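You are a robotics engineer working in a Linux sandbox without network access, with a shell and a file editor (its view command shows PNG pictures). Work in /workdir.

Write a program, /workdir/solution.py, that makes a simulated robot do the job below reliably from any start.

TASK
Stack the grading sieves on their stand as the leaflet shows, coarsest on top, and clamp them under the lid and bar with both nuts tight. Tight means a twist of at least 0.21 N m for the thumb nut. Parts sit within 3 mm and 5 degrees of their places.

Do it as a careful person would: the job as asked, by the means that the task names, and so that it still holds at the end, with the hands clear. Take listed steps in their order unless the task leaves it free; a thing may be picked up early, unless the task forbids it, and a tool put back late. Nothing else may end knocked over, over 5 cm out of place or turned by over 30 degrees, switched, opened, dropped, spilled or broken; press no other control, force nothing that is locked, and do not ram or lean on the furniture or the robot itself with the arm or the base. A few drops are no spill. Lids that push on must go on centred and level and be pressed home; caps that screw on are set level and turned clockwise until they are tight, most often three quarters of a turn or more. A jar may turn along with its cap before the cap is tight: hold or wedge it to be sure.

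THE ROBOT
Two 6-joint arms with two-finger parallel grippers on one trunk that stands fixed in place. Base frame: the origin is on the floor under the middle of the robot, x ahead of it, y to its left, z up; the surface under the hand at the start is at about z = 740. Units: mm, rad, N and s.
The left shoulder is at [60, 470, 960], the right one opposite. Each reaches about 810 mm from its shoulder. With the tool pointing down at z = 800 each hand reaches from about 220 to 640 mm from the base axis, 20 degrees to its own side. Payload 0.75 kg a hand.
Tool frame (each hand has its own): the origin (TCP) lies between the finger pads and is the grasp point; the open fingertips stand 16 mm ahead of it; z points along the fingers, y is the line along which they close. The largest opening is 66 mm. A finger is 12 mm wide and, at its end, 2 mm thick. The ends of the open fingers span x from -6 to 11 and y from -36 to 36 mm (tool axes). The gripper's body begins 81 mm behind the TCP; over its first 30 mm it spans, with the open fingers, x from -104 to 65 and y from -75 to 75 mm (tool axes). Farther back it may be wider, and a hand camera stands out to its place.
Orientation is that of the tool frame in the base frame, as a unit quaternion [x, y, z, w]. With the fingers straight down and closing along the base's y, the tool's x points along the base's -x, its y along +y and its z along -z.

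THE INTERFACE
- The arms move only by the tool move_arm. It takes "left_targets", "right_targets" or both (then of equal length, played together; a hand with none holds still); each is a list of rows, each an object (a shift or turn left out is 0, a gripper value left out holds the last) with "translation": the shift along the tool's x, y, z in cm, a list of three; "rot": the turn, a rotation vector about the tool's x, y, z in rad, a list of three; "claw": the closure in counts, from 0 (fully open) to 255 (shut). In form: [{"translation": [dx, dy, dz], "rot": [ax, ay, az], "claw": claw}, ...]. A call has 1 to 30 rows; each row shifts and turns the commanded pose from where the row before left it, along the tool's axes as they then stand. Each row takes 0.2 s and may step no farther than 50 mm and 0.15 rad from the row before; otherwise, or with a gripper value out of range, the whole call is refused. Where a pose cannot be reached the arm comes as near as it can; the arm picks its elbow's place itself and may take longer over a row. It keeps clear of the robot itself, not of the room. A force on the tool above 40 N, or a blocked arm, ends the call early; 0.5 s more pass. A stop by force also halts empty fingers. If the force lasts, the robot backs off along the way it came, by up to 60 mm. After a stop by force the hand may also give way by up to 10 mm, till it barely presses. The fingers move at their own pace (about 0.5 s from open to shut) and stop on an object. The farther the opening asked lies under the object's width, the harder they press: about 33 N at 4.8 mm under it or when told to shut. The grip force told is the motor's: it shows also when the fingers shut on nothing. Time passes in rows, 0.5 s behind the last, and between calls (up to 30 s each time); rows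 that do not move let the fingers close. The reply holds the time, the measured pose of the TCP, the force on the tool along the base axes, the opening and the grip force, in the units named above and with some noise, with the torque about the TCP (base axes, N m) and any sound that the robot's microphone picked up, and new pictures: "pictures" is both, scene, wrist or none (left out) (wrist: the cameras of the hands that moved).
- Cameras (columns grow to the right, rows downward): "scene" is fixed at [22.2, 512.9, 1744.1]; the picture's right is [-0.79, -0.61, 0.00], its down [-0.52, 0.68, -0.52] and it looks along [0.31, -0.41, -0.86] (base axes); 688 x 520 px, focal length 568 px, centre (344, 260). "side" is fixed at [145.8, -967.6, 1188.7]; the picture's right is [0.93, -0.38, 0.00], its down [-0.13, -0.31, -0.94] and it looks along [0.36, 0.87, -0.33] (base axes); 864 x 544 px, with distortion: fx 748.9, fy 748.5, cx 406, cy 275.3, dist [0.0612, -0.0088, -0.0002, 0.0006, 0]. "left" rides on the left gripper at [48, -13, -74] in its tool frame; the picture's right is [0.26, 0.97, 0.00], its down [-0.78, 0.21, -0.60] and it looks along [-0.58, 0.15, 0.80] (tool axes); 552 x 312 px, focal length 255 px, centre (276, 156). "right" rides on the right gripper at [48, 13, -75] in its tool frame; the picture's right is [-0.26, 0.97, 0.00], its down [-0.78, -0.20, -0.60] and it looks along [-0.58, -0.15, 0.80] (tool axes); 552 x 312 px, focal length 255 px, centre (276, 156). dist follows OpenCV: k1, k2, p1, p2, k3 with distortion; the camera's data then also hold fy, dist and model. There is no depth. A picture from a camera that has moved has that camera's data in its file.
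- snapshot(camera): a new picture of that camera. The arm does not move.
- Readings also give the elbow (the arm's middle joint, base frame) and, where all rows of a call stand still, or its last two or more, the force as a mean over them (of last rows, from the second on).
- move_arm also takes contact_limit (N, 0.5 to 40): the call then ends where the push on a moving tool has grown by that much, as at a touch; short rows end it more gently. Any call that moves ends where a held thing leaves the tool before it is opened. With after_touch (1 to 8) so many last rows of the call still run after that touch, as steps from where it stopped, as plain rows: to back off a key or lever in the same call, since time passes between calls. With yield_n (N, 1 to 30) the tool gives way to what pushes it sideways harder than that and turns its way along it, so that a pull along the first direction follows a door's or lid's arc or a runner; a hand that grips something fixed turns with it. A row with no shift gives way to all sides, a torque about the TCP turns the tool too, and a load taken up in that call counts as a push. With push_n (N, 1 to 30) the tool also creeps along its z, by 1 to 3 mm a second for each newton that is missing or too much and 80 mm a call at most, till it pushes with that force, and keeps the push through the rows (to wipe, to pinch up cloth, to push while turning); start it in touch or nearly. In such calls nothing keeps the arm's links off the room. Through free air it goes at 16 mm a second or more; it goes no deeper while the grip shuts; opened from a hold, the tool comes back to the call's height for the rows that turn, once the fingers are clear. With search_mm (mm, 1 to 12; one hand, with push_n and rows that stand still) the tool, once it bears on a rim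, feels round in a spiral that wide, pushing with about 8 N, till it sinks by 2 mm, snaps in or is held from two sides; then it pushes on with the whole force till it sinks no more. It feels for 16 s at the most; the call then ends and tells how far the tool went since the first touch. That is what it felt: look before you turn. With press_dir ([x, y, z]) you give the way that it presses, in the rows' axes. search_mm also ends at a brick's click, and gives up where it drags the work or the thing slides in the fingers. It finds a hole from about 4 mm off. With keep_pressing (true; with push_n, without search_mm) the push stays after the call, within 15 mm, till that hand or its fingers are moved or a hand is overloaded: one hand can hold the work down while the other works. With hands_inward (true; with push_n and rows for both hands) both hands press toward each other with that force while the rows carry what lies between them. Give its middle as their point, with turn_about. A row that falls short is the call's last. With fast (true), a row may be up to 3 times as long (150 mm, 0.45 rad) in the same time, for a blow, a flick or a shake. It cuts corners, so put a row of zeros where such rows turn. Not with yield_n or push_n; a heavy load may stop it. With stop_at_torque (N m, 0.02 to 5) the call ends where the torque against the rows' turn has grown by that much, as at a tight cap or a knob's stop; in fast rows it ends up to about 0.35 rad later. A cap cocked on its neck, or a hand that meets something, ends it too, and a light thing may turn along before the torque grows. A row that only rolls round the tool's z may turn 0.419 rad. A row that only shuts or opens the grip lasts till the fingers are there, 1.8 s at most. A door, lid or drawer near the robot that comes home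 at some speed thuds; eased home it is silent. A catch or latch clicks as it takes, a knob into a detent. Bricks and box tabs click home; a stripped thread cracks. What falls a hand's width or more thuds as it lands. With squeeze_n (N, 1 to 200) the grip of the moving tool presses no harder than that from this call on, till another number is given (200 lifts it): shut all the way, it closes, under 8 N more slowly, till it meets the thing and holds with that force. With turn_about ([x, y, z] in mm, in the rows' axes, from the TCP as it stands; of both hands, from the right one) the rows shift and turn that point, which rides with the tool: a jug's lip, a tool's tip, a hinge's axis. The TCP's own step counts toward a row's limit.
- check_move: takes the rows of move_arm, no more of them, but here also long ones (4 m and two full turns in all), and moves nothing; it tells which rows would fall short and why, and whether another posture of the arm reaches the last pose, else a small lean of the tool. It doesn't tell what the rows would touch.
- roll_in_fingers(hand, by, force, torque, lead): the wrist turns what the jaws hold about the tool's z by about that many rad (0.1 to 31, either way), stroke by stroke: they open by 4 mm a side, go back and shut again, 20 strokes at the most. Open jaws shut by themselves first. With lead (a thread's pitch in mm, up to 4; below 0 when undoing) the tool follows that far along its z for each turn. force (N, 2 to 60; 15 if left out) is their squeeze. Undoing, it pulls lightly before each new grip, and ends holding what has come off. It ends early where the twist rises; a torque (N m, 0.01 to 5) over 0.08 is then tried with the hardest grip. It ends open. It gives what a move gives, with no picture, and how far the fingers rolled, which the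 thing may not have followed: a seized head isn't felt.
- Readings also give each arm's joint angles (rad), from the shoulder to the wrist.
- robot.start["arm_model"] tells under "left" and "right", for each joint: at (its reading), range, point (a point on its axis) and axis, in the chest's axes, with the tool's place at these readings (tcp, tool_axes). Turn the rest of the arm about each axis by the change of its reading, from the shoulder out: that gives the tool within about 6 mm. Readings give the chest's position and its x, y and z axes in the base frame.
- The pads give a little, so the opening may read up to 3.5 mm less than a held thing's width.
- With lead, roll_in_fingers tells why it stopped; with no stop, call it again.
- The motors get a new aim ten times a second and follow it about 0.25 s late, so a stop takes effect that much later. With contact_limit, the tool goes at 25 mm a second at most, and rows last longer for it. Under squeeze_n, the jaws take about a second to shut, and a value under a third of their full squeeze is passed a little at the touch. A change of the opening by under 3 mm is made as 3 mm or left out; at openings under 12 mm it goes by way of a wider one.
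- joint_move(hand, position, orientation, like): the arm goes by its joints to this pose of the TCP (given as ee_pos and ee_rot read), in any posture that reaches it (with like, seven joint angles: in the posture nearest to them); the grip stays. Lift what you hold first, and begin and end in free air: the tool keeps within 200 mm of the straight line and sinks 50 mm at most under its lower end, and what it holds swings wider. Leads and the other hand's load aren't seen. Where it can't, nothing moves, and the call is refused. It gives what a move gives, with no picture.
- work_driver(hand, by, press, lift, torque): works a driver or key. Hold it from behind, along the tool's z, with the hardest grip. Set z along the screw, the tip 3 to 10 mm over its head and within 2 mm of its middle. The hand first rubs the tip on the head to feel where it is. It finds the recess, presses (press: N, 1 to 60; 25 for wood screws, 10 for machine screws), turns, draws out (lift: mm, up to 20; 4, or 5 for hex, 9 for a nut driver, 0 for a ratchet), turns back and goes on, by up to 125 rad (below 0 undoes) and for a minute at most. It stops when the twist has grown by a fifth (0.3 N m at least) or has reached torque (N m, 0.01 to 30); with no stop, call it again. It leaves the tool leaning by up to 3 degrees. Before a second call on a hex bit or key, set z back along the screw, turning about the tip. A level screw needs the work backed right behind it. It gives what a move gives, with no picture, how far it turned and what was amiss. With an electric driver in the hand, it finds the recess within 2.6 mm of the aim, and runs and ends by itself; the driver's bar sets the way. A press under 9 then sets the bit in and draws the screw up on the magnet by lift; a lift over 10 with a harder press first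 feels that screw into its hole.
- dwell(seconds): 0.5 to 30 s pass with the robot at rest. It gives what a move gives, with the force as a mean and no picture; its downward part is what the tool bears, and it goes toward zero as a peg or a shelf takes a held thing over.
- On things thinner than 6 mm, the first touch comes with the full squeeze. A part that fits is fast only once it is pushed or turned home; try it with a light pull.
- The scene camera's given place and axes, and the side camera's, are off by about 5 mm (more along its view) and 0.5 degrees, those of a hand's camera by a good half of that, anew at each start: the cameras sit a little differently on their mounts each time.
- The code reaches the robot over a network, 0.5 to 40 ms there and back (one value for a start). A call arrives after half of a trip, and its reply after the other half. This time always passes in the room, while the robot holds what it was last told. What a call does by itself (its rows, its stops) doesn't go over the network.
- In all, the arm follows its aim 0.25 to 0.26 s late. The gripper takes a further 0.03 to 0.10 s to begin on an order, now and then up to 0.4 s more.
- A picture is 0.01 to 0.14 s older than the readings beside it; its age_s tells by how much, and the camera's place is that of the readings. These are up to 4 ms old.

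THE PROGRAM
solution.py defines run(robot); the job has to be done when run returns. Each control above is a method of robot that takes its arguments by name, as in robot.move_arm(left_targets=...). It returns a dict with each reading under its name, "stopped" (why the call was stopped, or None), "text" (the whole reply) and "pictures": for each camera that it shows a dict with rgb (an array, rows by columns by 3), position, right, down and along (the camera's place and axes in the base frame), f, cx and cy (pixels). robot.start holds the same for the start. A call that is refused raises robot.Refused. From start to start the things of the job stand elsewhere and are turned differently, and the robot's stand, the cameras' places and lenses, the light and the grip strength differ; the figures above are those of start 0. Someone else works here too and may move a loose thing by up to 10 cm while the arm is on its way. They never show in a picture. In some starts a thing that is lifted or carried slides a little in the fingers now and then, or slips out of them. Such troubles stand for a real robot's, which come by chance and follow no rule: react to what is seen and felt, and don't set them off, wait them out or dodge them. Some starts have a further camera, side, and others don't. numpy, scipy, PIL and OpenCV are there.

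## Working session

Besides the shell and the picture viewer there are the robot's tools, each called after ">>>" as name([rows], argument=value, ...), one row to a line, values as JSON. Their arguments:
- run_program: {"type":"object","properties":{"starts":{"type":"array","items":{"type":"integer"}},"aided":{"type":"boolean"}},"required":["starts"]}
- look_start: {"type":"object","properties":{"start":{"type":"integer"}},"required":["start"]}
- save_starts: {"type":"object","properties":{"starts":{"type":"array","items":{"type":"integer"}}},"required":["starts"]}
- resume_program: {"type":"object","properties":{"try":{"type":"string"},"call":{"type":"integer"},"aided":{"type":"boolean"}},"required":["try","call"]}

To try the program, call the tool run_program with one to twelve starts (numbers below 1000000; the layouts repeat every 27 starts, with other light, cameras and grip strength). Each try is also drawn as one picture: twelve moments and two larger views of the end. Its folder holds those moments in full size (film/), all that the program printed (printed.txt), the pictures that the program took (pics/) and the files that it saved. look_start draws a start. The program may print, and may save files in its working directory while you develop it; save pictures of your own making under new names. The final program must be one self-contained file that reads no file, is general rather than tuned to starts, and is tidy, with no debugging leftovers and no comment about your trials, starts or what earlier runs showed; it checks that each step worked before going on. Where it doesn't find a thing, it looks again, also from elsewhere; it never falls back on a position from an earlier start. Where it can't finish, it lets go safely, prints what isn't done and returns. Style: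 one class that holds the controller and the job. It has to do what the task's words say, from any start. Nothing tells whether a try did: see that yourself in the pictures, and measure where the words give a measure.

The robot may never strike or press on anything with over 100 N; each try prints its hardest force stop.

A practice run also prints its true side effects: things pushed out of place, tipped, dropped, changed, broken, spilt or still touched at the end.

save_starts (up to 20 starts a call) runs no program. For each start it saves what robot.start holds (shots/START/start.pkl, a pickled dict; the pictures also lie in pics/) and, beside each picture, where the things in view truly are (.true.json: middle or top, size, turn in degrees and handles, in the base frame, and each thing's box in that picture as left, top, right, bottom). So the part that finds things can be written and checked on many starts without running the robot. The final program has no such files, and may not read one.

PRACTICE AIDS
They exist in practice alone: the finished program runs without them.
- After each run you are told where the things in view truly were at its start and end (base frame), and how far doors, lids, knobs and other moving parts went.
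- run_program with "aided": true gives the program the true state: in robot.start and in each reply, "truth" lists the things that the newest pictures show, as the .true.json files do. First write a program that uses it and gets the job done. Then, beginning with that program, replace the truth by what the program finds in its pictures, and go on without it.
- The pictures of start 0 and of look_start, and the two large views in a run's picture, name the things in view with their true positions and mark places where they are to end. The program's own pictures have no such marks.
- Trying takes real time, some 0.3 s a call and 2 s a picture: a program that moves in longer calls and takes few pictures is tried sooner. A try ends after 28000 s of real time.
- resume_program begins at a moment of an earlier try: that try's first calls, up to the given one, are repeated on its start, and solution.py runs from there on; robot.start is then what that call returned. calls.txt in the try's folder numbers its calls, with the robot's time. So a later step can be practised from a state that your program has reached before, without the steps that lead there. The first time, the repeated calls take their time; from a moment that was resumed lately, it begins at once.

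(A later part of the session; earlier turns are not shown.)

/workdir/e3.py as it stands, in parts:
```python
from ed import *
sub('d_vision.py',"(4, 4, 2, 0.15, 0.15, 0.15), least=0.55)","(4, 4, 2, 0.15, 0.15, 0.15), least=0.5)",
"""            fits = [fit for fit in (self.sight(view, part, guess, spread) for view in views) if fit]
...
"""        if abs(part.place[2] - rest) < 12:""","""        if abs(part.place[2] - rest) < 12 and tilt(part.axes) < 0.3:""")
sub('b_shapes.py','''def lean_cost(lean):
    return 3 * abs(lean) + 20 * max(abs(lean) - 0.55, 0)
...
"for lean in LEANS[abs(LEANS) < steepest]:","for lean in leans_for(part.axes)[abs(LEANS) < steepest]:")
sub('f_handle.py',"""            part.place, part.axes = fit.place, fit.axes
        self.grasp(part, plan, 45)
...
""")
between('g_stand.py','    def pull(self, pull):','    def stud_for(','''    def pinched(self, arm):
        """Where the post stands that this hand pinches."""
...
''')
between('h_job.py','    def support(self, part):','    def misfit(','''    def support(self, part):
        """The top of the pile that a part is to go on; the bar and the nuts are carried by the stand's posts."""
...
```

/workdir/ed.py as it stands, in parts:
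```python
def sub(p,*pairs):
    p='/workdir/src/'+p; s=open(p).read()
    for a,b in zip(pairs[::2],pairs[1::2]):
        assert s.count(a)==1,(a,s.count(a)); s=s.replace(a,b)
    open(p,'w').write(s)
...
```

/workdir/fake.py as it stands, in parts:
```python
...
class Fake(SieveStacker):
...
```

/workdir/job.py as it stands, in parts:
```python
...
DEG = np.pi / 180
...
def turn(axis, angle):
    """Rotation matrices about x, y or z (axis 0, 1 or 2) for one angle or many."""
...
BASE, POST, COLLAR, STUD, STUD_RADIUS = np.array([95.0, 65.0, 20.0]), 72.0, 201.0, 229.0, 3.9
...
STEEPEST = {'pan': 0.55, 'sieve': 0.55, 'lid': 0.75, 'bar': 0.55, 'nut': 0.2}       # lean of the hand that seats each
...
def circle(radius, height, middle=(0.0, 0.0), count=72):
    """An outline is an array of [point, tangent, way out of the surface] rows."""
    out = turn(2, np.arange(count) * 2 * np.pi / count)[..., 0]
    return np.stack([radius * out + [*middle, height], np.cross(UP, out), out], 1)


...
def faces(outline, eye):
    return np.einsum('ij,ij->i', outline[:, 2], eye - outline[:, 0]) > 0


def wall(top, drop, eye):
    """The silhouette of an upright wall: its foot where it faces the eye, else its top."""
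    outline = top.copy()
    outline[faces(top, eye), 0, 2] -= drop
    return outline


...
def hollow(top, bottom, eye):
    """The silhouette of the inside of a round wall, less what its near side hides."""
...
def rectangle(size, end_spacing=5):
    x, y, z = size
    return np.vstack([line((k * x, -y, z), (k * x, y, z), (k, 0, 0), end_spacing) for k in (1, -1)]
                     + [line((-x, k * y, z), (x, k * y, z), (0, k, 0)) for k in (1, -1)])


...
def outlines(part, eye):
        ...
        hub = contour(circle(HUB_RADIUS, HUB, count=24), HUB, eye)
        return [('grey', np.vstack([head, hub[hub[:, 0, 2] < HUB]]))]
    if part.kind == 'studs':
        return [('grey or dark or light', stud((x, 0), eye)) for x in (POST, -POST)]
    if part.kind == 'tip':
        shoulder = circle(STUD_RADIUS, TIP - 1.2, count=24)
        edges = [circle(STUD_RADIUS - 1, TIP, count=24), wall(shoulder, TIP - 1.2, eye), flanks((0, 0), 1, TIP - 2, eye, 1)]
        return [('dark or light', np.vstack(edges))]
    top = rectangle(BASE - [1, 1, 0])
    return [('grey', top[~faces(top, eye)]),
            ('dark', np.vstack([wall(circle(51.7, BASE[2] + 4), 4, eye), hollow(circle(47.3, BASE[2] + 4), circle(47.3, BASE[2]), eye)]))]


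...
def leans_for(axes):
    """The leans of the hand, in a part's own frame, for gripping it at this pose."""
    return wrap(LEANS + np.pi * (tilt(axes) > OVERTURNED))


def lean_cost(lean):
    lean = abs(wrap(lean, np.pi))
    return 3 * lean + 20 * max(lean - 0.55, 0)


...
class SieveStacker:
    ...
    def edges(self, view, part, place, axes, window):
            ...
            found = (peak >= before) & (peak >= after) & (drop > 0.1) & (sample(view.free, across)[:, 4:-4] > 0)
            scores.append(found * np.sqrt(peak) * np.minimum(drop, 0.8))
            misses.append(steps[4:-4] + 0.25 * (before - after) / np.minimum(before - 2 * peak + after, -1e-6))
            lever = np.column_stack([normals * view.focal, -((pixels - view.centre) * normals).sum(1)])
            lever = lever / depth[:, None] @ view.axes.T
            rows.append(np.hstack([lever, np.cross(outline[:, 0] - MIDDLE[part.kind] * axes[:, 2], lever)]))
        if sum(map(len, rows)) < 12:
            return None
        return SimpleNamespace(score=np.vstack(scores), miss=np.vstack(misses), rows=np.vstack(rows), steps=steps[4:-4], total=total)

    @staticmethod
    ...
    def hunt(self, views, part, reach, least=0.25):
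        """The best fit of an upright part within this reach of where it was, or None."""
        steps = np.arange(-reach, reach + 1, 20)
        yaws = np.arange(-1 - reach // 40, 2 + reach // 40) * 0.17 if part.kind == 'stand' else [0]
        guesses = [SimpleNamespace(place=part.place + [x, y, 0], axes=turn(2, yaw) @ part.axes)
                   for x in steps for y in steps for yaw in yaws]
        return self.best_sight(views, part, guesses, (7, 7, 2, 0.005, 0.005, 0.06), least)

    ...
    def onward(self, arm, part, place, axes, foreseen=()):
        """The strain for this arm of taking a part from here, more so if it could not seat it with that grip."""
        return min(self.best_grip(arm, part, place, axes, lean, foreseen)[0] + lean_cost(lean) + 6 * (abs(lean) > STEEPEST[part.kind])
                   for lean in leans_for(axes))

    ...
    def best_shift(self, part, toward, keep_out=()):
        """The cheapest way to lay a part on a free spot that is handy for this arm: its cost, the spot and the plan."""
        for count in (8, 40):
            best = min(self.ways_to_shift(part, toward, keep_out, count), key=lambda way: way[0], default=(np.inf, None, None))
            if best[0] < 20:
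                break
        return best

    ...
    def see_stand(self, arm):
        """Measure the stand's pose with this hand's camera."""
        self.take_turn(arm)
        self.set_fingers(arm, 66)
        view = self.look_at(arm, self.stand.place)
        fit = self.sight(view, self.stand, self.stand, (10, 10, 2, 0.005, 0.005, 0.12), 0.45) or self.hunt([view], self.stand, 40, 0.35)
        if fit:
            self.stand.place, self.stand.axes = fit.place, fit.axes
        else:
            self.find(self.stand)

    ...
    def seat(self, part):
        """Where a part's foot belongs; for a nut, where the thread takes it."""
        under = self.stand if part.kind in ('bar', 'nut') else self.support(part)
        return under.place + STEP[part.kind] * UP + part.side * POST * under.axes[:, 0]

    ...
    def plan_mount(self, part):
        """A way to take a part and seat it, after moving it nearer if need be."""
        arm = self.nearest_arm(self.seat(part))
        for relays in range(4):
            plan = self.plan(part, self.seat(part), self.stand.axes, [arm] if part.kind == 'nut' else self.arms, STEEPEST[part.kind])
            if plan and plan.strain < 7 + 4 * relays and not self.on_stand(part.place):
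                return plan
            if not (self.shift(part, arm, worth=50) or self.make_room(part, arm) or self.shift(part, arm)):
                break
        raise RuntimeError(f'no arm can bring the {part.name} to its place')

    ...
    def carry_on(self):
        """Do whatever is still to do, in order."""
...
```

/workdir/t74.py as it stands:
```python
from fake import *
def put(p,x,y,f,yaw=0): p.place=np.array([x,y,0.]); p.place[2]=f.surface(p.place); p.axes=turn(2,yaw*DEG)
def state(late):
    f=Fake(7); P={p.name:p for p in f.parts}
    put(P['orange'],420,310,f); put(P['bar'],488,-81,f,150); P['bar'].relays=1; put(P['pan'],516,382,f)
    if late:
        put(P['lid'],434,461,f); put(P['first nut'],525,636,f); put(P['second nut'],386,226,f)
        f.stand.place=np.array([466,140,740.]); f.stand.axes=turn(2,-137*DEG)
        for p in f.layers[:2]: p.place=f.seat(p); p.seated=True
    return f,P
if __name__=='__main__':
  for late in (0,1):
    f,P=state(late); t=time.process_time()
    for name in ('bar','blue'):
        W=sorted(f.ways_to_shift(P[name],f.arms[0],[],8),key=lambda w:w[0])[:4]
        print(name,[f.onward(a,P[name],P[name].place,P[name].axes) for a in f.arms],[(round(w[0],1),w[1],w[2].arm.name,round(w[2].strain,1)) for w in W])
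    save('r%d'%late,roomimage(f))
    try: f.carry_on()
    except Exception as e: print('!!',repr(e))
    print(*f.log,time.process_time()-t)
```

```bash
cd /workdir; export OMP_NUM_THREADS=1; python - <<'E'
from ed import *
sub('b_shapes.py','''    top = rectangle(BASE - [1, 1, 0])
    return [('grey', top[~faces(top, eye)]),
            ('dark', np.vstack([wall(circle(51.7, BASE[2] + 4), 4, eye), hollow(circle(47.3, BASE[2] + 4), circle(47.3, BASE[2]), eye)]))]
''','''    top = rectangle(BASE - [1, 1, 0])
    ring = [wall(circle(51.7, BASE[2] + 4), 4, eye), hollow(circle(47.3, BASE[2] + 4), circle(47.3, BASE[2]), eye)]
    return [('grey', top[~faces(top, eye)]), ('dark', np.vstack(ring))]
''')
sub('d_vision.py','''rows=np.vstack(rows), steps=steps[4:-4], total=total)''','''rows=np.vstack(rows),
                               steps=steps[4:-4], total=total)''')
sub('f_handle.py','''[0] + lean_cost(lean) + 6 * (abs(lean) > STEEPEST[part.kind])
                   for lean in leans_for(axes))''','''[0] + lean_cost(lean)
                   + 6 * (abs(lean) > STEEPEST[part.kind]) for lean in leans_for(axes))''')
sub('g_stand.py','''0.12), 0.45) or self.hunt([view], self.stand, 40, 0.35)''','''0.12), 0.45)
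        fit = fit or self.hunt([view], self.stand, 40, 0.35)''')
sub('h_job.py','''        for relays in range(4):
            plan = self.plan(part, self.seat(part), self.stand.axes, [arm] if part.kind == 'nut' else self.arms, STEEPEST[part.kind])
''','''        arms = [arm] if part.kind == 'nut' else self.arms
        for relays in range(4):
            plan = self.plan(part, self.seat(part), self.stand.axes, arms, STEEPEST[part.kind])
''')
E
python build.py; diff solution_035.py job.py; python /tmp/lint.py | sed -n 6,9p; python fake.py 12 | cut -c1-300; cp -r src src_036; cp job.py solution_036.py; cp job.py solution.py
```

```text
124c124
<     return from_vector(axis / np.linalg.norm(axis) * np.arctan2(np.linalg.norm(axis), axes[:, 2] @ direction)) @ axes
---
>     return from_vector(unit(axis) * np.arctan2(np.linalg.norm(axis), axes[:, 2] @ direction)) @ axes
303,304c303,304
<     return [('grey', top[~faces(top, eye)]),
<             ('dark', np.vstack([wall(circle(51.7, BASE[2] + 4), 4, eye), hollow(circle(47.3, BASE[2] + 4), circle(47.3, BASE[2]), eye)]))]
---
>     ring = [wall(circle(51.7, BASE[2] + 4), 4, eye), hollow(circle(47.3, BASE[2] + 4), circle(47.3, BASE[2]), eye)]
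>     return [('grey', top[~faces(top, eye)]), ('dark', np.vstack(ring))]
797c797,798
<         return SimpleNamespace(score=np.vstack(scores), miss=np.vstack(misses), rows=np.vstack(rows), steps=steps[4:-4], total=total)
---
>         return SimpleNamespace(score=np.vstack(scores), miss=np.vstack(misses), rows=np.vstack(rows),
>                                steps=steps[4:-4], total=total)
1170c1171
<             strain, tcp = 1.5 * max(scrape - 3, 0) if scrape < 9 else np.inf, tcp + scrape * UP
---
>             strain, tcp = 1.5 * max(scrape - 3, 0) if scrape < 11 else np.inf, tcp + scrape * UP
1364,1365c1365,1366
<         return min(self.best_grip(arm, part, place, axes, lean, foreseen)[0] + lean_cost(lean) + 6 * (abs(lean) > STEEPEST[part.kind])
<                    for lean in leans_for(axes))
---
>         return min(self.best_grip(arm, part, place, axes, lean, foreseen)[0] + lean_cost(lean)
>                    + 6 * (abs(lean) > STEEPEST[part.kind]) for lean in leans_for(axes))
1371c1372
<             stays = [(keep_out, count, 0)]
---
>             stays = [(keep_out, count, 3 * min(part.relays, 3) * (arm is not toward))]
1382,1383c1383,1384
<     def shift(self, part, toward, keep_out=(), worth=np.inf):
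<         """Move a part to a free spot that is handy for this arm; False if no way costs less than it is worth."""
---
>     def best_shift(self, part, toward, keep_out=()):
>         """The cheapest way to lay a part on a free spot that is handy for this arm: its cost, the spot and the plan."""
1385,1387c1386,1387
<             ways = self.ways_to_shift(part, toward, keep_out, count)
<             cost, spot, plan = min(ways, key=lambda way: way[0], default=(np.inf, None, None))
<             if cost < 20:
---
>             best = min(self.ways_to_shift(part, toward, keep_out, count), key=lambda way: way[0], default=(np.inf, None, None))
>             if best[0] < 20:
1388a1389,1393
>         return best
> 
>     def shift(self, part, toward, keep_out=(), worth=np.inf):
>         """Move a part to a spot that is handy for this arm; False if no way costs less than it is worth."""
>         cost, spot, plan = self.best_shift(part, toward, keep_out)
1394a1400,1413
>     def make_room(self, part, toward):
>         """Clear away a part that lies where this one could be handed on to that arm; False if there is none."""
>         loose = [other for other in self.things()[1:] if other is not part and not other.seated]
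>         for other in sorted(loose, key=lambda other: apart(other.place, part.place) + apart(other.place, toward.shoulder))[:4]:
>             place, other.place = other.place, None
>             cost, spot, _ = self.best_shift(part, toward)
>             other.place, other.relays = place, 0
>             if cost < 40:
>                 keep_out = [prism(spot, BOARD + RIM, BAR[0] if part.kind == 'bar' else RADIUS + 15)]
>                 while other.relays < 3 and self.shift(other, toward, keep_out):
>                     if prism_gap(other.place + hull(other) @ other.axes.T, keep_out).min() > 0:
>                         return True
>         return False
> 
1489c1508,1509
<         fit = self.sight(view, self.stand, self.stand, (10, 10, 2, 0.005, 0.005, 0.12), 0.45) or self.hunt([view], self.stand, 40, 0.35)
---
>         fit = self.sight(view, self.stand, self.stand, (10, 10, 2, 0.005, 0.005, 0.12), 0.45)
>         fit = fit or self.hunt([view], self.stand, 40, 0.35)
1551c1571
<             if in_way or hemmed and part.relays < 3 or pulls and across and part.kind in ('lid', 'bar', 'nut') and part.relays < 2:
---
>             if in_way or part.relays < 3 and (hemmed or pulls and across and part.kind in ('lid', 'bar', 'nut')):
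1826c1846,1847
<         arms = [self.nearest_arm(self.seat(part))] if part.kind == 'nut' else self.arms
---
>         arm = self.nearest_arm(self.seat(part))
>         arms = [arm] if part.kind == 'nut' else self.arms
1831c1852
<             if not self.shift(part, self.nearest_arm(self.seat(part))):
---
>             if not (self.shift(part, arm, worth=50) or self.make_room(part, arm) or self.shift(part, arm)):
names ['_']
attrs []
defs ['__init__']
classes ['SieveStacker'] lines 2018 longest 132
12 ok pan:l0/0>486,394 bar:r0/0>348,-98 bar:l20/4>534,598 lid:r20/1>348,10 lid:l0/0>318,598 fir:l0/0>330,250 pulll STAND[361  87]/-174(529) pan:l-10/2 pur:l-10/1 blu:r-10/3 gre:l-10/1 yel:r30/2 sec:l0/7>432,406 | 1643s cpu46
```

>>> run_program(starts=[271,275,277,278,281,282,284,287,292,294,295,304])

```text
start 271: the program ran to its end; ended at 1238 s after 751 calls; force stops 0; side effects: none; picture: runs/036_start271/film.png
truly, at the start (base frame, mm): sieve stand middle [552.0, 24.0, 854.0], turned -80.0 degrees; catch pan middle [555.0, -211.0, 762.0], turned -106.0 degrees; grading sieve middle [327.0, 103.0, 754.0], turned -52.0 degrees; grading sieve middle [430.0, -345.0, 762.0], turned -91.0 degrees; grading sieve middle [581.0, 439.0, 762.0], turned -104.0 degrees; grading sieve middle [401.0, -32.0, 754.0], turned -92.0 degrees; grading sieve middle [411.0, 401.0, 762.0], turned 141.0 degrees; grading sieve middle [557.0, 282.0, 762.0], turned -86.0 degrees; sieve lid middle [581.0, -396.0, 760.0], turned 75.0 degrees; clamp bar middle [331.0, -275.0, 760.0], turned -91.0 degrees; thumb nut middle [414.0, 269.0, 756.0], turned -165.0 degrees; thumb nut middle [293.0, -26.0, 748.0], turned 66.0 degrees; parts board middle [466.0, -277.0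, 747.0], turned -91.0 degrees; parts board middle [452.0, 342.0, 744.0], turned -86.0 degrees
truly, at the end (base frame, mm): sieve stand middle [371.0, 40.0, 854.0], turned -131.0 degrees; catch pan middle [370.0, 41.0, 774.0], turned 45.0 degrees; grading sieve middle [371.0, 41.0, 796.0], turned 171.0 degrees; grading sieve middle [371.0, 41.0, 818.0], turned -28.0 degrees; grading sieve middle [371.0, 41.0, 840.0], turned 122.0 degrees; grading sieve middle [371.0, 41.0, 862.0], turned -155.0 degrees; grading sieve middle [371.0, 41.0, 884.0], turned -9.0 degrees; grading sieve middle [370.0, 41.0, 906.0], turned 116.0 degrees; sieve lid middle [370.0, 41.0, 927.0], turned 127.0 degrees; clamp bar middle [370.0, 40.0, 946.0], turned -131.0 degrees; thumb nut middle [418.0, 95.0, 959.0], turned -165.0 degrees; thumb nut middle [324.0, -14.0, 959.0], turned 87.0 degrees; parts board middle [452.0, 342.0, 744.0], turned -86.0 degrees; parts board middle [466.0, -277.0, 747.0], turned -91.0 degrees
Setback: the orange was not at its place
The sieves are stacked and clamped.

start 275: the program ran to its end; ended at 1360 s after 792 calls; force stops 0; side effects: none; picture: runs/036_start275/film.png
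truly, at the start (base frame, mm): sieve stand middle [551.0, 49.0, 854.0], turned 1.0 degrees; catch pan middle [461.0, -161.0, 762.0], turned -47.0 degrees; grading sieve middle [500.0, 442.0, 762.0], turned -164.0 degrees; grading sieve middle [479.0, -358.0, 762.0], turned -86.0 degrees; grading sieve middle [694.0, 419.0, 761.0], turned -41.0 degrees; grading sieve middle [604.0, -213.0, 762.0], turned -86.0 degrees; grading sieve middle [569.0, 229.0, 762.0], turned 140.0 degrees; grading sieve middle [362.0, 72.0, 754.0], turned -38.0 degrees; sieve lid middle [650.0, -394.0, 760.0], turned 49.0 degrees; clamp bar middle [375.0, -297.0, 760.0], turned -86.0 degrees; thumb nut middle [327.0, 203.0, 748.0], turned -146.0 degrees; thumb nut middle [341.0, 423.0, 749.0], turned -170.0 degrees; parts board middle [509.0, -288.0, 747.0], turned -86.0 degrees
truly, at the end (base frame, mm): sieve stand middle [387.0, 9.0, 854.0], turned 83.0 degrees; catch pan middle [387.0, 9.0, 774.0], turned 44.0 degrees; grading sieve middle [387.0, 9.0, 796.0], turned 89.0 degrees; grading sieve middle [387.0, 10.0, 818.0], turned -12.0 degrees; grading sieve middle [388.0, 9.0, 840.0], turned -57.0 degrees; grading sieve middle [388.0, 9.0, 862.0], turned -112.0 degrees; grading sieve middle [387.0, 8.0, 884.0], turned 167.0 degrees; grading sieve middle [387.0, 8.0, 906.0], turned -72.0 degrees; sieve lid middle [387.0, 8.0, 927.0], turned 130.0 degrees; clamp bar middle [386.0, 8.0, 946.0], turned -97.0 degrees; thumb nut middle [377.0, -62.0, 959.0], turned -40.0 degrees; thumb nut middle [396.0, 80.0, 959.0], turned 47.0 degrees; parts board middle [516.0, 318.0, 744.0], turned -90.0 degrees; parts board middle [509.0, -288.0, 747.0], turned -86.0 degrees
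The sieves are stacked and clamped.

start 277: the program ran to its end; ended at 1442 s after 884 calls; force stops 0; side effects: none; picture: runs/036_start277/film.png
truly, at the start (base frame, mm): sieve stand middle [647.0, 113.0, 854.0], turned -98.0 degrees; catch pan middle [446.0, -11.0, 760.0], turned -109.0 degrees; grading sieve middle [451.0, 580.0, 761.0], turned -156.0 degrees; grading sieve middle [541.0, -294.0, 762.0], turned -128.0 degrees; grading sieve middle [595.0, 528.0, 762.0], turned -15.0 degrees; grading sieve middle [663.0, -121.0, 762.0], turned -92.0 degrees; grading sieve middle [429.0, 251.0, 760.0], turned 95.0 degrees; grading sieve middle [638.0, 357.0, 762.0], turned -53.0 degrees; sieve lid middle [736.0, -293.0, 759.0], turned 27.0 degrees; clamp bar middle [426.0, -181.0, 760.0], turned -92.0 degrees; thumb nut middle [392.0, 159.0, 748.0], turned -4.0 degrees; thumb nut middle [525.0, 116.0, 748.0], turned 109.0 degrees; parts board middle [561.0, -186.0, 747.0], turned -92.0 degrees
truly, at the end (base frame, mm): sieve stand middle [468.0, 143.0, 854.0], turned -138.0 degrees; catch pan middle [468.0, 143.0, 774.0], turned -106.0 degrees; grading sieve middle [468.0, 143.0, 796.0], turned 56.0 degrees; grading sieve middle [469.0, 144.0, 818.0], turned -104.0 degrees; grading sieve middle [468.0, 143.0, 840.0], turned -164.0 degrees; grading sieve middle [468.0, 143.0, 862.0], turned -154.0 degrees; grading sieve middle [468.0, 143.0, 884.0], turned -95.0 degrees; grading sieve middle [469.0, 142.0, 906.0], turned -68.0 degrees; sieve lid middle [469.0, 143.0, 927.0], turned 54.0 degrees; clamp bar middle [468.0, 144.0, 946.0], turned -138.0 degrees; thumb nut middle [414.0, 95.0, 959.0], turned -126.0 degrees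; thumb nut middle [521.0, 192.0, 959.0], turned -153.0 degrees; parts board middle [549.0, 427.0, 744.0], turned -86.0 degrees
The sieves are stacked and clamped.

start 278: the program ran to its end; ended at 1144 s after 694 calls; force stops 0; side effects: none; picture: runs/036_start278/film.png
truly, at the start (base frame, mm): sieve stand middle [505.0, -8.0, 854.0], turned -91.0 degrees; catch pan middle [352.0, -41.0, 754.0], turned -108.0 degrees; grading sieve middle [404.0, 473.0, 762.0], turned -5.0 degrees; grading sieve middle [431.0, -350.0, 762.0], turned -90.0 degrees; grading sieve middle [649.0, 368.0, 760.0], turned 102.0 degrees; grading sieve middle [565.0, -235.0, 762.0], turned -139.0 degrees; grading sieve middle [431.0, 250.0, 762.0], turned -90.0 degrees; grading sieve middle [564.0, 210.0, 762.0], turned 42.0 degrees; sieve lid middle [563.0, -390.0, 760.0], turned -111.0 degrees; clamp bar middle [331.0, -282.0, 760.0], turned -90.0 degrees; thumb nut middle [392.0, 79.0, 748.0], turned 65.0 degrees; thumb nut middle [306.0, 431.0, 756.0], turned -38.0 degrees; parts board middle [466.0, 318.0, 744.0], turned -90.0 degrees; parts board middle [466.0, -282.0, 747.0], turned -90.0 degrees; leaflet middle [751.0, 11.0, 873.0], turned -89.0 degrees
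truly, at the end (base frame, mm): sieve stand middle [378.0, -15.0, 854.0], turned -68.0 degrees; catch pan middle [378.0, -15.0, 774.0], turned -123.0 degrees; grading sieve middle [378.0, -15.0, 796.0], turned -82.0 degrees; grading sieve middle [377.0, -15.0, 818.0], turned 36.0 degrees; grading sieve middle [378.0, -14.0, 840.0], turned 94.0 degrees; grading sieve middle [378.0, -14.0, 862.0], turned -67.0 degrees; grading sieve middle [378.0, -15.0, 884.0], turned -173.0 degrees; grading sieve middle [379.0, -15.0, 906.0], turned 68.0 degrees; sieve lid middle [379.0, -16.0, 927.0], turned 0.0 degrees; clamp bar middle [377.0, -17.0, 946.0], turned -68.0 degrees; thumb nut middle [405.0, -82.0, 959.0], turned -64.0 degrees; thumb nut middle [351.0, 52.0, 959.0], turned 166.0 degrees; parts board middle [466.0, 318.0, 744.0], turned -90.0 degrees; parts board middle [466.0, -282.0, 747.0], turned -90.0 degrees
The sieves are stacked and clamped.

start 281: the program ran to its end; ended at 272 s after 129 calls; force stops 0; side effects: none; picture: runs/036_start281/film.png
truly, at the start (base frame, mm): sieve stand middle [557.0, 110.0, 854.0], turned -79.0 degrees; catch pan middle [464.0, -131.0, 762.0], turned -86.0 degrees; grading sieve middle [472.0, 498.0, 762.0], turned -87.0 degrees; grading sieve middle [491.0, -340.0, 762.0], turned -175.0 degrees; grading sieve middle [649.0, 532.0, 762.0], turned 84.0 degrees; grading sieve middle [395.0, 112.0, 754.0], turned 72.0 degrees; grading sieve middle [479.0, 362.0, 762.0], turned -87.0 degrees; grading sieve middle [614.0, 369.0, 762.0], turned -87.0 degrees; sieve lid middle [637.0, -290.0, 760.0], turned 159.0 degrees; clamp bar middle [369.0, -205.0, 760.0], turned -86.0 degrees; thumb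 nut middle [379.0, 530.0, 756.0], turned -45.0 degrees; thumb nut middle [384.0, 467.0, 756.0], turned -13.0 degrees; parts board middle [504.0, -197.0, 747.0], turned -86.0 degrees; parts board middle [510.0, 431.0, 744.0], turned -87.0 degrees
truly, at the end (base frame, mm): sieve stand middle [446.0, 127.0, 854.0], turned -130.0 degrees; catch pan middle [464.0, -131.0, 762.0], turned -86.0 degrees; grading sieve middle [472.0, 498.0, 762.0], turned -87.0 degrees; grading sieve middle [491.0, -340.0, 762.0], turned -175.0 degrees; grading sieve middle [649.0, 532.0, 762.0], turned 84.0 degrees; grading sieve middle [380.0, 299.0, 762.0], turned 74.0 degrees; grading sieve middle [479.0, 362.0, 762.0], turned -87.0 degrees; grading sieve middle [614.0, 369.0, 762.0], turned -87.0 degrees; sieve lid middle [637.0, -290.0, 760.0], turned 159.0 degrees; clamp bar middle [369.0, -205.0, 760.0], turned -86.0 degrees; thumb nut middle [379.0, 530.0, 756.0], turned -45.0 degrees; thumb nut middle [384.0, 467.0, 756.0], turned -13.0 degrees; parts board middle [510.0, 431.0, 744.0], turned -87.0 degrees; parts board middle [504.0, -197.0, 747.0], turned -86.0 degrees
Setback: no arm can bring the pan to its place
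Setback: no arm can bring the pan to its place
Setback: no arm can bring the pan to its place
Setback: no arm can bring the pan to its place
Setback: no arm can bring the pan to its place
Not done: the pan is not in place; the purple is not in place; the blue is not in place; the green is not in place; the yellow is not in place; the orange is not in place; the red is not in place; the lid is not in place; the bar is not in place; the first nut is not in place; the second nut is not in place; the first nut is not tight; the second nut is not tight

start 282: the program ran to its end; ended at 1299 s after 751 calls; force stops 0; side effects: none; picture: runs/036_start282/film.png
truly, at the start (base frame, mm): sieve stand middle [523.0, 103.0, 854.0], turned -17.0 degrees; catch pan middle [326.0, 25.0, 754.0], turned 46.0 degrees; grading sieve middle [420.0, 496.0, 762.0], turned 84.0 degrees; grading sieve middle [422.0, -297.0, 762.0], turned -91.0 degrees; grading sieve middle [599.0, 506.0, 762.0], turned -41.0 degrees; grading sieve middle [495.0, -105.0, 762.0], turned 115.0 degrees; grading sieve middle [399.0, 314.0, 762.0], turned 103.0 degrees; grading sieve middle [566.0, 300.0, 762.0], turned -90.0 degrees; sieve lid middle [645.0, -324.0, 758.0], turned -125.0 degrees; clamp bar middle [324.0, -228.0, 760.0], turned -91.0 degrees; thumb nut middle [291.0, 432.0, 751.0], turned 179.0 degrees; thumb nut middle [347.0, 136.0, 748.0], turned 53.0 degrees; parts board middle [459.0, -230.0, 747.0], turned -91.0 degrees
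truly, at the end (base frame, mm): sieve stand middle [354.0, 90.0, 854.0], turned 3.0 degrees; catch pan middle [354.0, 90.0, 774.0], turned -145.0 degrees; grading sieve middle [354.0, 90.0, 796.0], turned 78.0 degrees; grading sieve middle [354.0, 90.0, 818.0], turned 91.0 degrees; grading sieve middle [354.0, 90.0, 840.0], turned -33.0 degrees; grading sieve middle [353.0, 90.0, 862.0], turned -125.0 degrees; grading sieve middle [353.0, 90.0, 884.0], turned -20.0 degrees; grading sieve middle [354.0, 90.0, 906.0], turned 123.0 degrees; sieve lid middle [354.0, 90.0, 927.0], turned -139.0 degrees; clamp bar middle [355.0, 89.0, 946.0], turned 4.0 degrees; thumb nut middle [426.0, 94.0, 959.0], turned 64.0 degrees; thumb nut middle [282.0, 85.0, 959.0], turned 14.0 degrees; parts board middle [466.0, 368.0, 744.0], turned -90.0 degrees; parts board middle [461.0, -225.0, 747.0], turned -92.0 degrees
Setback: the second nut lies otherwise than it seemed
The sieves are stacked and clamped.

start 284: the program ran to its end; ended at 1267 s after 753 calls; force stops 0; side effects: none; picture: runs/036_start284/film.png
truly, at the start (base frame, mm): sieve stand middle [583.0, 140.0, 854.0], turned -99.0 degrees; catch pan middle [460.0, -71.0, 762.0], turned -89.0 degrees; grading sieve middle [397.0, 578.0, 762.0], turned -126.0 degrees; grading sieve middle [524.0, -269.0, 762.0], turned 78.0 degrees; grading sieve middle [672.0, 594.0, 762.0], turned -141.0 degrees; grading sieve middle [595.0, -69.0, 762.0], turned -89.0 degrees; grading sieve middle [471.0, 356.0, 762.0], turned 144.0 degrees; grading sieve middle [616.0, 393.0, 762.0], turned -89.0 degrees; sieve lid middle [676.0, -220.0, 759.0], turned 56.0 degrees; clamp bar middle [361.0, -140.0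, 760.0], turned -89.0 degrees; thumb nut middle [448.0, 159.0, 748.0], turned 109.0 degrees; thumb nut middle [352.0, 194.0, 748.0], turned 133.0 degrees; parts board middle [496.0, -138.0, 747.0], turned -89.0 degrees; parts board middle [515.0, 460.0, 744.0], turned -89.0 degrees
truly, at the end (base frame, mm): sieve stand middle [427.0, 180.0, 854.0], turned -172.0 degrees; catch pan middle [428.0, 180.0, 774.0], turned -139.0 degrees; grading sieve middle [427.0, 180.0, 796.0], turned 173.0 degrees; grading sieve middle [427.0, 181.0, 818.0], turned -52.0 degrees; grading sieve middle [427.0, 181.0, 840.0], turned -71.0 degrees; grading sieve middle [427.0, 180.0, 862.0], turned 13.0 degrees; grading sieve middle [428.0, 180.0, 884.0], turned 7.0 degrees; grading sieve middle [428.0, 180.0, 906.0], turned -93.0 degrees; sieve lid middle [429.0, 179.0, 927.0], turned 63.0 degrees; clamp bar middle [427.0, 179.0, 946.0], turned 8.0 degrees; thumb nut middle [356.0, 170.0, 959.0], turned 67.0 degrees; thumb nut middle [499.0, 190.0, 959.0], turned -147.0 degrees; parts board middle [515.0, 460.0, 744.0], turned -89.0 degrees; parts board middle [496.0, -138.0, 747.0], turned -89.0 degrees
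Setback: the second nut was not at its place
The sieves are stacked and clamped.

start 287: the program ran to its end; ended at 1186 s after 688 calls; force stops 0; side effects: none; picture: runs/036_start287/film.png
truly, at the start (base frame, mm): sieve stand middle [517.0, 30.0, 854.0], turned -173.0 degrees; catch pan middle [330.0, -12.0, 754.0], turned -122.0 degrees; grading sieve middle [377.0, 511.0, 762.0], turned 6.0 degrees; grading sieve middle [421.0, -296.0, 762.0], turned -91.0 degrees; grading sieve middle [517.0, 519.0, 762.0], turned 26.0 degrees; grading sieve middle [539.0, -142.0, 762.0], turned -57.0 degrees; grading sieve middle [316.0, 308.0, 762.0], turned 84.0 degrees; grading sieve middle [519.0, 313.0, 762.0], turned -119.0 degrees; sieve lid middle [599.0, -345.0, 760.0], turned 126.0 degrees; clamp bar middle [323.0, -226.0, 760.0], turned -91.0 degrees; thumb nut middle [269.0, 153.0, 748.0], turned -119.0 degrees; thumb nut middle [329.0, 167.0, 748.0], turned -130.0 degrees; parts board middle [458.0, -229.0, 747.0], turned -91.0 degrees; parts board middle [450.0, 380.0, 744.0], turned -89.0 degrees
truly, at the end (base frame, mm): sieve stand middle [356.0, 36.0, 854.0], turned 88.0 degrees; catch pan middle [357.0, 36.0, 774.0], turned -61.0 degrees; grading sieve middle [356.0, 36.0, 796.0], turned -98.0 degrees; grading sieve middle [356.0, 36.0, 818.0], turned 12.0 degrees; grading sieve middle [356.0, 36.0, 840.0], turned -78.0 degrees; grading sieve middle [356.0, 37.0, 862.0], turned -20.0 degrees; grading sieve middle [355.0, 37.0, 884.0], turned -2.0 degrees; grading sieve middle [356.0, 37.0, 906.0], turned 154.0 degrees; sieve lid middle [356.0, 37.0, 927.0], turned -145.0 degrees; clamp bar middle [356.0, 35.0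, 946.0], turned -92.0 degrees; thumb nut middle [354.0, -36.0, 959.0], turned 163.0 degrees; thumb nut middle [359.0, 108.0, 959.0], turned -134.0 degrees; parts board middle [450.0, 380.0, 744.0], turned -89.0 degrees; parts board middle [458.0, -229.0, 747.0], turned -91.0 degrees
Setback: the pan was not at its place
The sieves are stacked and clamped.

start 292: the program ran to its end; ended at 1140 s after 691 calls; force stops 0; side effects: none; picture: runs/036_start292/film.png
truly, at the start (base frame, mm): sieve stand middle [537.0, 14.0, 854.0], turned -106.0 degrees; catch pan middle [355.0, -64.0, 754.0], turned 179.0 degrees; grading sieve middle [393.0, 494.0, 762.0], turned 82.0 degrees; grading sieve middle [441.0, -413.0, 762.0], turned 45.0 degrees; grading sieve middle [582.0, 456.0, 762.0], turned -134.0 degrees; grading sieve middle [536.0, -241.0, 762.0], turned 159.0 degrees; grading sieve middle [405.0, 271.0, 762.0], turned -90.0 degrees; grading sieve middle [548.0, 277.0, 762.0], turned -81.0 degrees; sieve lid middle [582.0, -467.0, 759.0], turned 80.0 degrees; clamp bar middle [313.0, -308.0, 760.0], turned -89.0 degrees; thumb nut middle [314.0, 252.0, 756.0], turned -91.0 degrees; thumb nut middle [390.0, 26.0, 748.0], turned 59.0 degrees; parts board middle [448.0, -305.0, 747.0], turned -89.0 degrees; parts board middle [440.0, 339.0, 744.0], turned -90.0 degrees; leaflet middle [748.0, -3.0, 873.0], turned -92.0 degrees
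truly, at the end (base frame, mm): sieve stand middle [376.0, 30.0, 854.0], turned -120.0 degrees; catch pan middle [377.0, 30.0, 774.0], turned -129.0 degrees; grading sieve middle [377.0, 29.0, 796.0], turned -45.0 degrees; grading sieve middle [377.0, 30.0, 818.0], turned 85.0 degrees; grading sieve middle [377.0, 30.0, 840.0], turned 96.0 degrees; grading sieve middle [377.0, 31.0, 862.0], turned -141.0 degrees; grading sieve middle [377.0, 31.0, 884.0], turned 136.0 degrees; grading sieve middle [377.0, 30.0, 906.0], turned 124.0 degrees; sieve lid middle [377.0, 30.0, 927.0], turned 141.0 degrees; clamp bar middle [375.0, 29.0, 946.0], turned -120.0 degrees; thumb nut middle [412.0, 92.0, 959.0], turned -154.0 degrees; thumb nut middle [340.0, -32.0, 959.0], turned 66.0 degrees; parts board middle [440.0, 339.0, 744.0], turned -90.0 degrees; parts board middle [448.0, -305.0, 747.0], turned -89.0 degrees
The sieves are stacked and clamped.

start 294: the program ran to its end; ended at 1199 s after 743 calls; force stops 0; side effects: none; picture: runs/036_start294/film.png
truly, at the start (base frame, mm): sieve stand middle [533.0, 202.0, 854.0], turned -87.0 degrees; catch pan middle [414.0, -59.0, 762.0], turned -86.0 degrees; grading sieve middle [424.0, 611.0, 762.0], turned -92.0 degrees; grading sieve middle [423.0, -195.0, 762.0], turned -86.0 degrees; grading sieve middle [559.0, 606.0, 762.0], turned -92.0 degrees; grading sieve middle [549.0, -50.0, 762.0], turned -86.0 degrees; grading sieve middle [346.0, 208.0, 754.0], turned -161.0 degrees; grading sieve middle [553.0, 470.0, 762.0], turned -92.0 degrees; sieve lid middle [611.0, -207.0, 760.0], turned -159.0 degrees; clamp bar middle [318.0, -133.0, 760.0], turned -86.0 degrees; thumb nut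 middle [466.0, 410.0, 756.0], turned -172.0 degrees; thumb nut middle [476.0, 345.0, 748.0], turned 115.0 degrees; parts board middle [453.0, -125.0, 747.0], turned -86.0 degrees
truly, at the end (base frame, mm): sieve stand middle [485.0, 214.0, 854.0], turned -118.0 degrees; catch pan middle [485.0, 213.0, 774.0], turned -97.0 degrees; grading sieve middle [486.0, 213.0, 796.0], turned 135.0 degrees; grading sieve middle [486.0, 213.0, 818.0], turned -43.0 degrees; grading sieve middle [486.0, 213.0, 840.0], turned 110.0 degrees; grading sieve middle [485.0, 213.0, 862.0], turned -96.0 degrees; grading sieve middle [485.0, 214.0, 884.0], turned -135.0 degrees; grading sieve middle [485.0, 214.0, 906.0], turned 135.0 degrees; sieve lid middle [485.0, 214.0, 927.0], turned 121.0 degrees; clamp bar middle [484.0, 214.0, 946.0], turned 62.0 degrees; thumb nut middle [519.0, 277.0, 959.0], turned -121.0 degrees; thumb nut middle [451.0, 150.0, 959.0], turned -84.0 degrees; parts board middle [456.0, 542.0, 744.0], turned -92.0 degrees; parts board middle [453.0, -125.0, 747.0], turned -86.0 degrees
The sieves are stacked and clamped.

start 295: the program ran to its end; ended at 1216 s after 706 calls; force stops 0; side effects: none; picture: runs/036_start295/film.png
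truly, at the start (base frame, mm): sieve stand middle [540.0, 53.0, 854.0], turned -154.0 degrees; catch pan middle [459.0, -174.0, 762.0], turned -103.0 degrees; grading sieve middle [453.0, 517.0, 762.0], turned -110.0 degrees; grading sieve middle [472.0, -371.0, 762.0], turned 80.0 degrees; grading sieve middle [696.0, 456.0, 761.0], turned -93.0 degrees; grading sieve middle [607.0, -196.0, 762.0], turned -89.0 degrees; grading sieve middle [480.0, 267.0, 762.0], turned 128.0 degrees; grading sieve middle [616.0, 300.0, 762.0], turned -90.0 degrees; sieve lid middle [624.0, -412.0, 760.0], turned 82.0 degrees; clamp bar middle [373.0, -268.0, 760.0], turned -89.0 degrees; thumb nut middle [314.0, 362.0, 748.0], turned -147.0 degrees; thumb nut middle [379.0, 89.0, 748.0], turned 43.0 degrees; parts board middle [508.0, -266.0, 747.0], turned -89.0 degrees
truly, at the end (base frame, mm): sieve stand middle [379.0, 5.0, 854.0], turned 94.0 degrees; catch pan middle [380.0, 5.0, 774.0], turned -2.0 degrees; grading sieve middle [379.0, 4.0, 796.0], turned 152.0 degrees; grading sieve middle [379.0, 4.0, 818.0], turned -177.0 degrees; grading sieve middle [379.0, 4.0, 840.0], turned -96.0 degrees; grading sieve middle [378.0, 4.0, 862.0], turned -120.0 degrees; grading sieve middle [378.0, 3.0, 884.0], turned 35.0 degrees; grading sieve middle [378.0, 4.0, 906.0], turned -91.0 degrees; sieve lid middle [379.0, 4.0, 927.0], turned 177.0 degrees; clamp bar middle [379.0, 4.0, 946.0], turned -86.0 degrees; thumb nut middle [375.0, 76.0, 959.0], turned 126.0 degrees; thumb nut middle [384.0, -67.0, 959.0], turned 18.0 degrees; parts board middle [516.0, 368.0, 744.0], turned -90.0 degrees; parts board middle [508.0, -266.0, 747.0], turned -89.0 degrees
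Setback: the first nut was not at its place
The sieves are stacked and clamped.

start 304: the program ran to its end; ended at 1578 s after 947 calls; force stops 0; side effects: none; picture: runs/036_start304/film.png
truly, at the start (base frame, mm): sieve stand middle [647.0, 113.0, 854.0], turned -98.0 degrees; catch pan middle [446.0, -11.0, 760.0], turned -109.0 degrees; grading sieve middle [451.0, 580.0, 761.0], turned -156.0 degrees; grading sieve middle [541.0, -294.0, 762.0], turned -128.0 degrees; grading sieve middle [595.0, 528.0, 762.0], turned -15.0 degrees; grading sieve middle [663.0, -121.0, 762.0], turned -92.0 degrees; grading sieve middle [429.0, 251.0, 760.0], turned 95.0 degrees; grading sieve middle [638.0, 357.0, 762.0], turned -53.0 degrees; sieve lid middle [736.0, -293.0, 759.0], turned 27.0 degrees; clamp bar middle [426.0, -181.0, 760.0], turned -92.0 degrees; thumb nut middle [392.0, 159.0, 748.0], turned -4.0 degrees; thumb nut middle [525.0, 116.0, 748.0], turned 109.0 degrees; parts board middle [561.0, -186.0, 747.0], turned -92.0 degrees
truly, at the end (base frame, mm): sieve stand middle [462.0, 150.0, 854.0], turned -132.0 degrees; catch pan middle [463.0, 150.0, 774.0], turned -100.0 degrees; grading sieve middle [463.0, 150.0, 796.0], turned 32.0 degrees; grading sieve middle [464.0, 151.0, 818.0], turned -99.0 degrees; grading sieve middle [464.0, 151.0, 840.0], turned -148.0 degrees; grading sieve middle [465.0, 151.0, 862.0], turned -151.0 degrees; grading sieve middle [464.0, 151.0, 884.0], turned -125.0 degrees; grading sieve middle [464.0, 151.0, 906.0], turned -80.0 degrees; sieve lid middle [464.0, 150.0, 927.0], turned 59.0 degrees; clamp bar middle [464.0, 150.0, 946.0], turned -132.0 degrees; thumb nut middle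 [414.0, 96.0, 959.0], turned 98.0 degrees; thumb nut middle [511.0, 203.0, 959.0], turned -24.0 degrees; parts board middle [549.0, 427.0, 744.0], turned -86.0 degrees
Setback: the lid was not at its place
The sieves are stacked and clamped.
```

View /workdir/runs/036_start281/film.png

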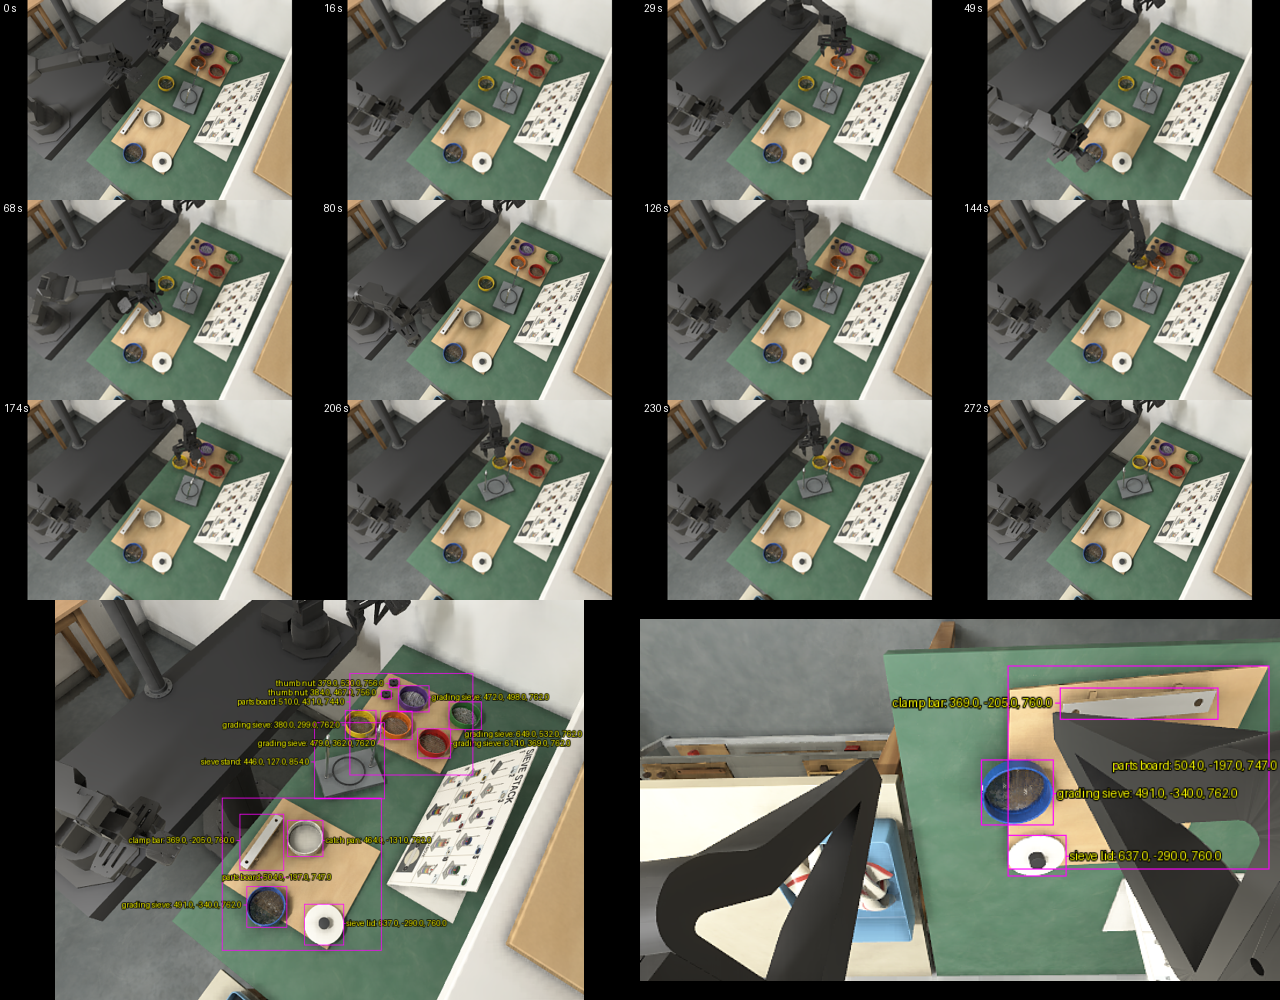

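```bash
cd /workdir; export OMP_NUM_THREADS=1; ls runs/036_start281/pics | grep png | tr '\n' ' '; cat runs/036_start281/pics/009_left.json | head -c 900; echo; tail -45 runs/036_start281/calls.txt | tr '\n' ';'; cat > t77.py <<'E'
from t74 import *
f=Fake(11); P={p.name:p for p in f.parts}
put(P['yellow'],380,299,f); f.stand.place=np.array([446,127,740.]); f.stand.axes=turn(2,-130*DEG)
p=P['pan']; print(p.place,[f.onward(a,p,p.place,p.axes) for a in f.arms])
print(f.plan(p,f.seat(p),f.stand.axes,f.arms,STEEPEST['pan']))
print(f.best_shift(p,f.arms[0])[:2])
try: f.carry_on()
except Exception as e: print('!!',repr(e))
print(*f.log)
E
python t77.py
```

```text
000_left.png 000_right.png 000_scene.png 000_side.png 006_left.png 009_left.png 011_left.png 014_left.png 016_left.png 019_left.png 022_left.png 024_left.png 027_left.png 029_left.png 034_right.png 037_right.png 039_right.png 042_right.png 044_right.png 047_right.png 050_right.png 052_right.png 055_right.png 057_right.png 058_scene.png 064_left.png 067_left.png 079_left.png 082_left.png 087_left.png 091_left.png 109_left.png 112_left.png 131_left.png 134_left.png 147_left.png {"position": [440.8, 362.8, 1120.6], "right": [-0.4654, 0.8838, 0.0475], "down": [0.7973, 0.3952, 0.4564], "along": [0.3845, 0.2503, -0.8885], "f": 255.0, "cx": 276.0, "cy": 156.0, "age_s": 0.049}
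85 166.8 s move_arm;86 168.3 s move_arm;87 169.5 s move_arm;88 173.7 s move_arm;89 174.4 s move_arm;90 176.4 s move_arm;91 177.4 s move_arm;92 178.2 s move_arm;93 179.4 s move_arm;94 184.2 s move_arm;95 185.0 s move_arm;96 186.3 s move_arm;97 187.7 s move_arm;98 189.2 s move_arm;99 190.8 s move_arm;100 192.5 s move_arm;101 194.4 s move_arm;102 195.6 s move_arm;103 196.4 s joint_move;104 197.7 s move_arm;105 199.5 s move_arm;106 200.6 s move_arm;107 205.8 s move_arm;108 206.5 s move_arm;109 208.4 s move_arm;110 209.6 s move_arm;111 210.4 s move_arm;112 211.8 s move_arm;113 215.8 s move_arm;114 216.6 s move_arm;115 218.3 s move_arm;116 219.7 s move_arm;117 221.0 s move_arm;118 221.7 s move_arm;119 222.9 s move_arm;120 224.4 s move_arm;121 225.5 s move_arm;122 229.5 s move_arm;123 230.3 s move_arm;124 238.2 s move_arm;125 246.1 s move_arm;126 254.1 s move_arm;127 261.9 s move_arm;128 269.5 s move_arm;129 272.5 s move_arm;[ 464.4 -121.8  748.1] [np.float64(14.310117883588022), np.float64(0.0)]
None
(np.float64(1.456041308101908), array([438., -68., 748.]))
STAND[446 127]/-130(523) pan:r0/0>438,-68 pan:l-30/7 pur:l0/0 blu:r0/0>438,-68 blu:l-30/6 gre:l0/0 yel:l0/0 ora:l0/0 red:l0/0 lid:r10/1>438,-68 lid:l30/3 bar:r0/0>390,-74 bar:l20/1 fir:l0/1 sec:l0/0
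```

>>> save_starts(starts=[281])

```text
shots/281: start.pkl, pics/000_scene.true.json, pics/000_right.true.json, pics/000_left.true.json, pics/000_side.true.json
```

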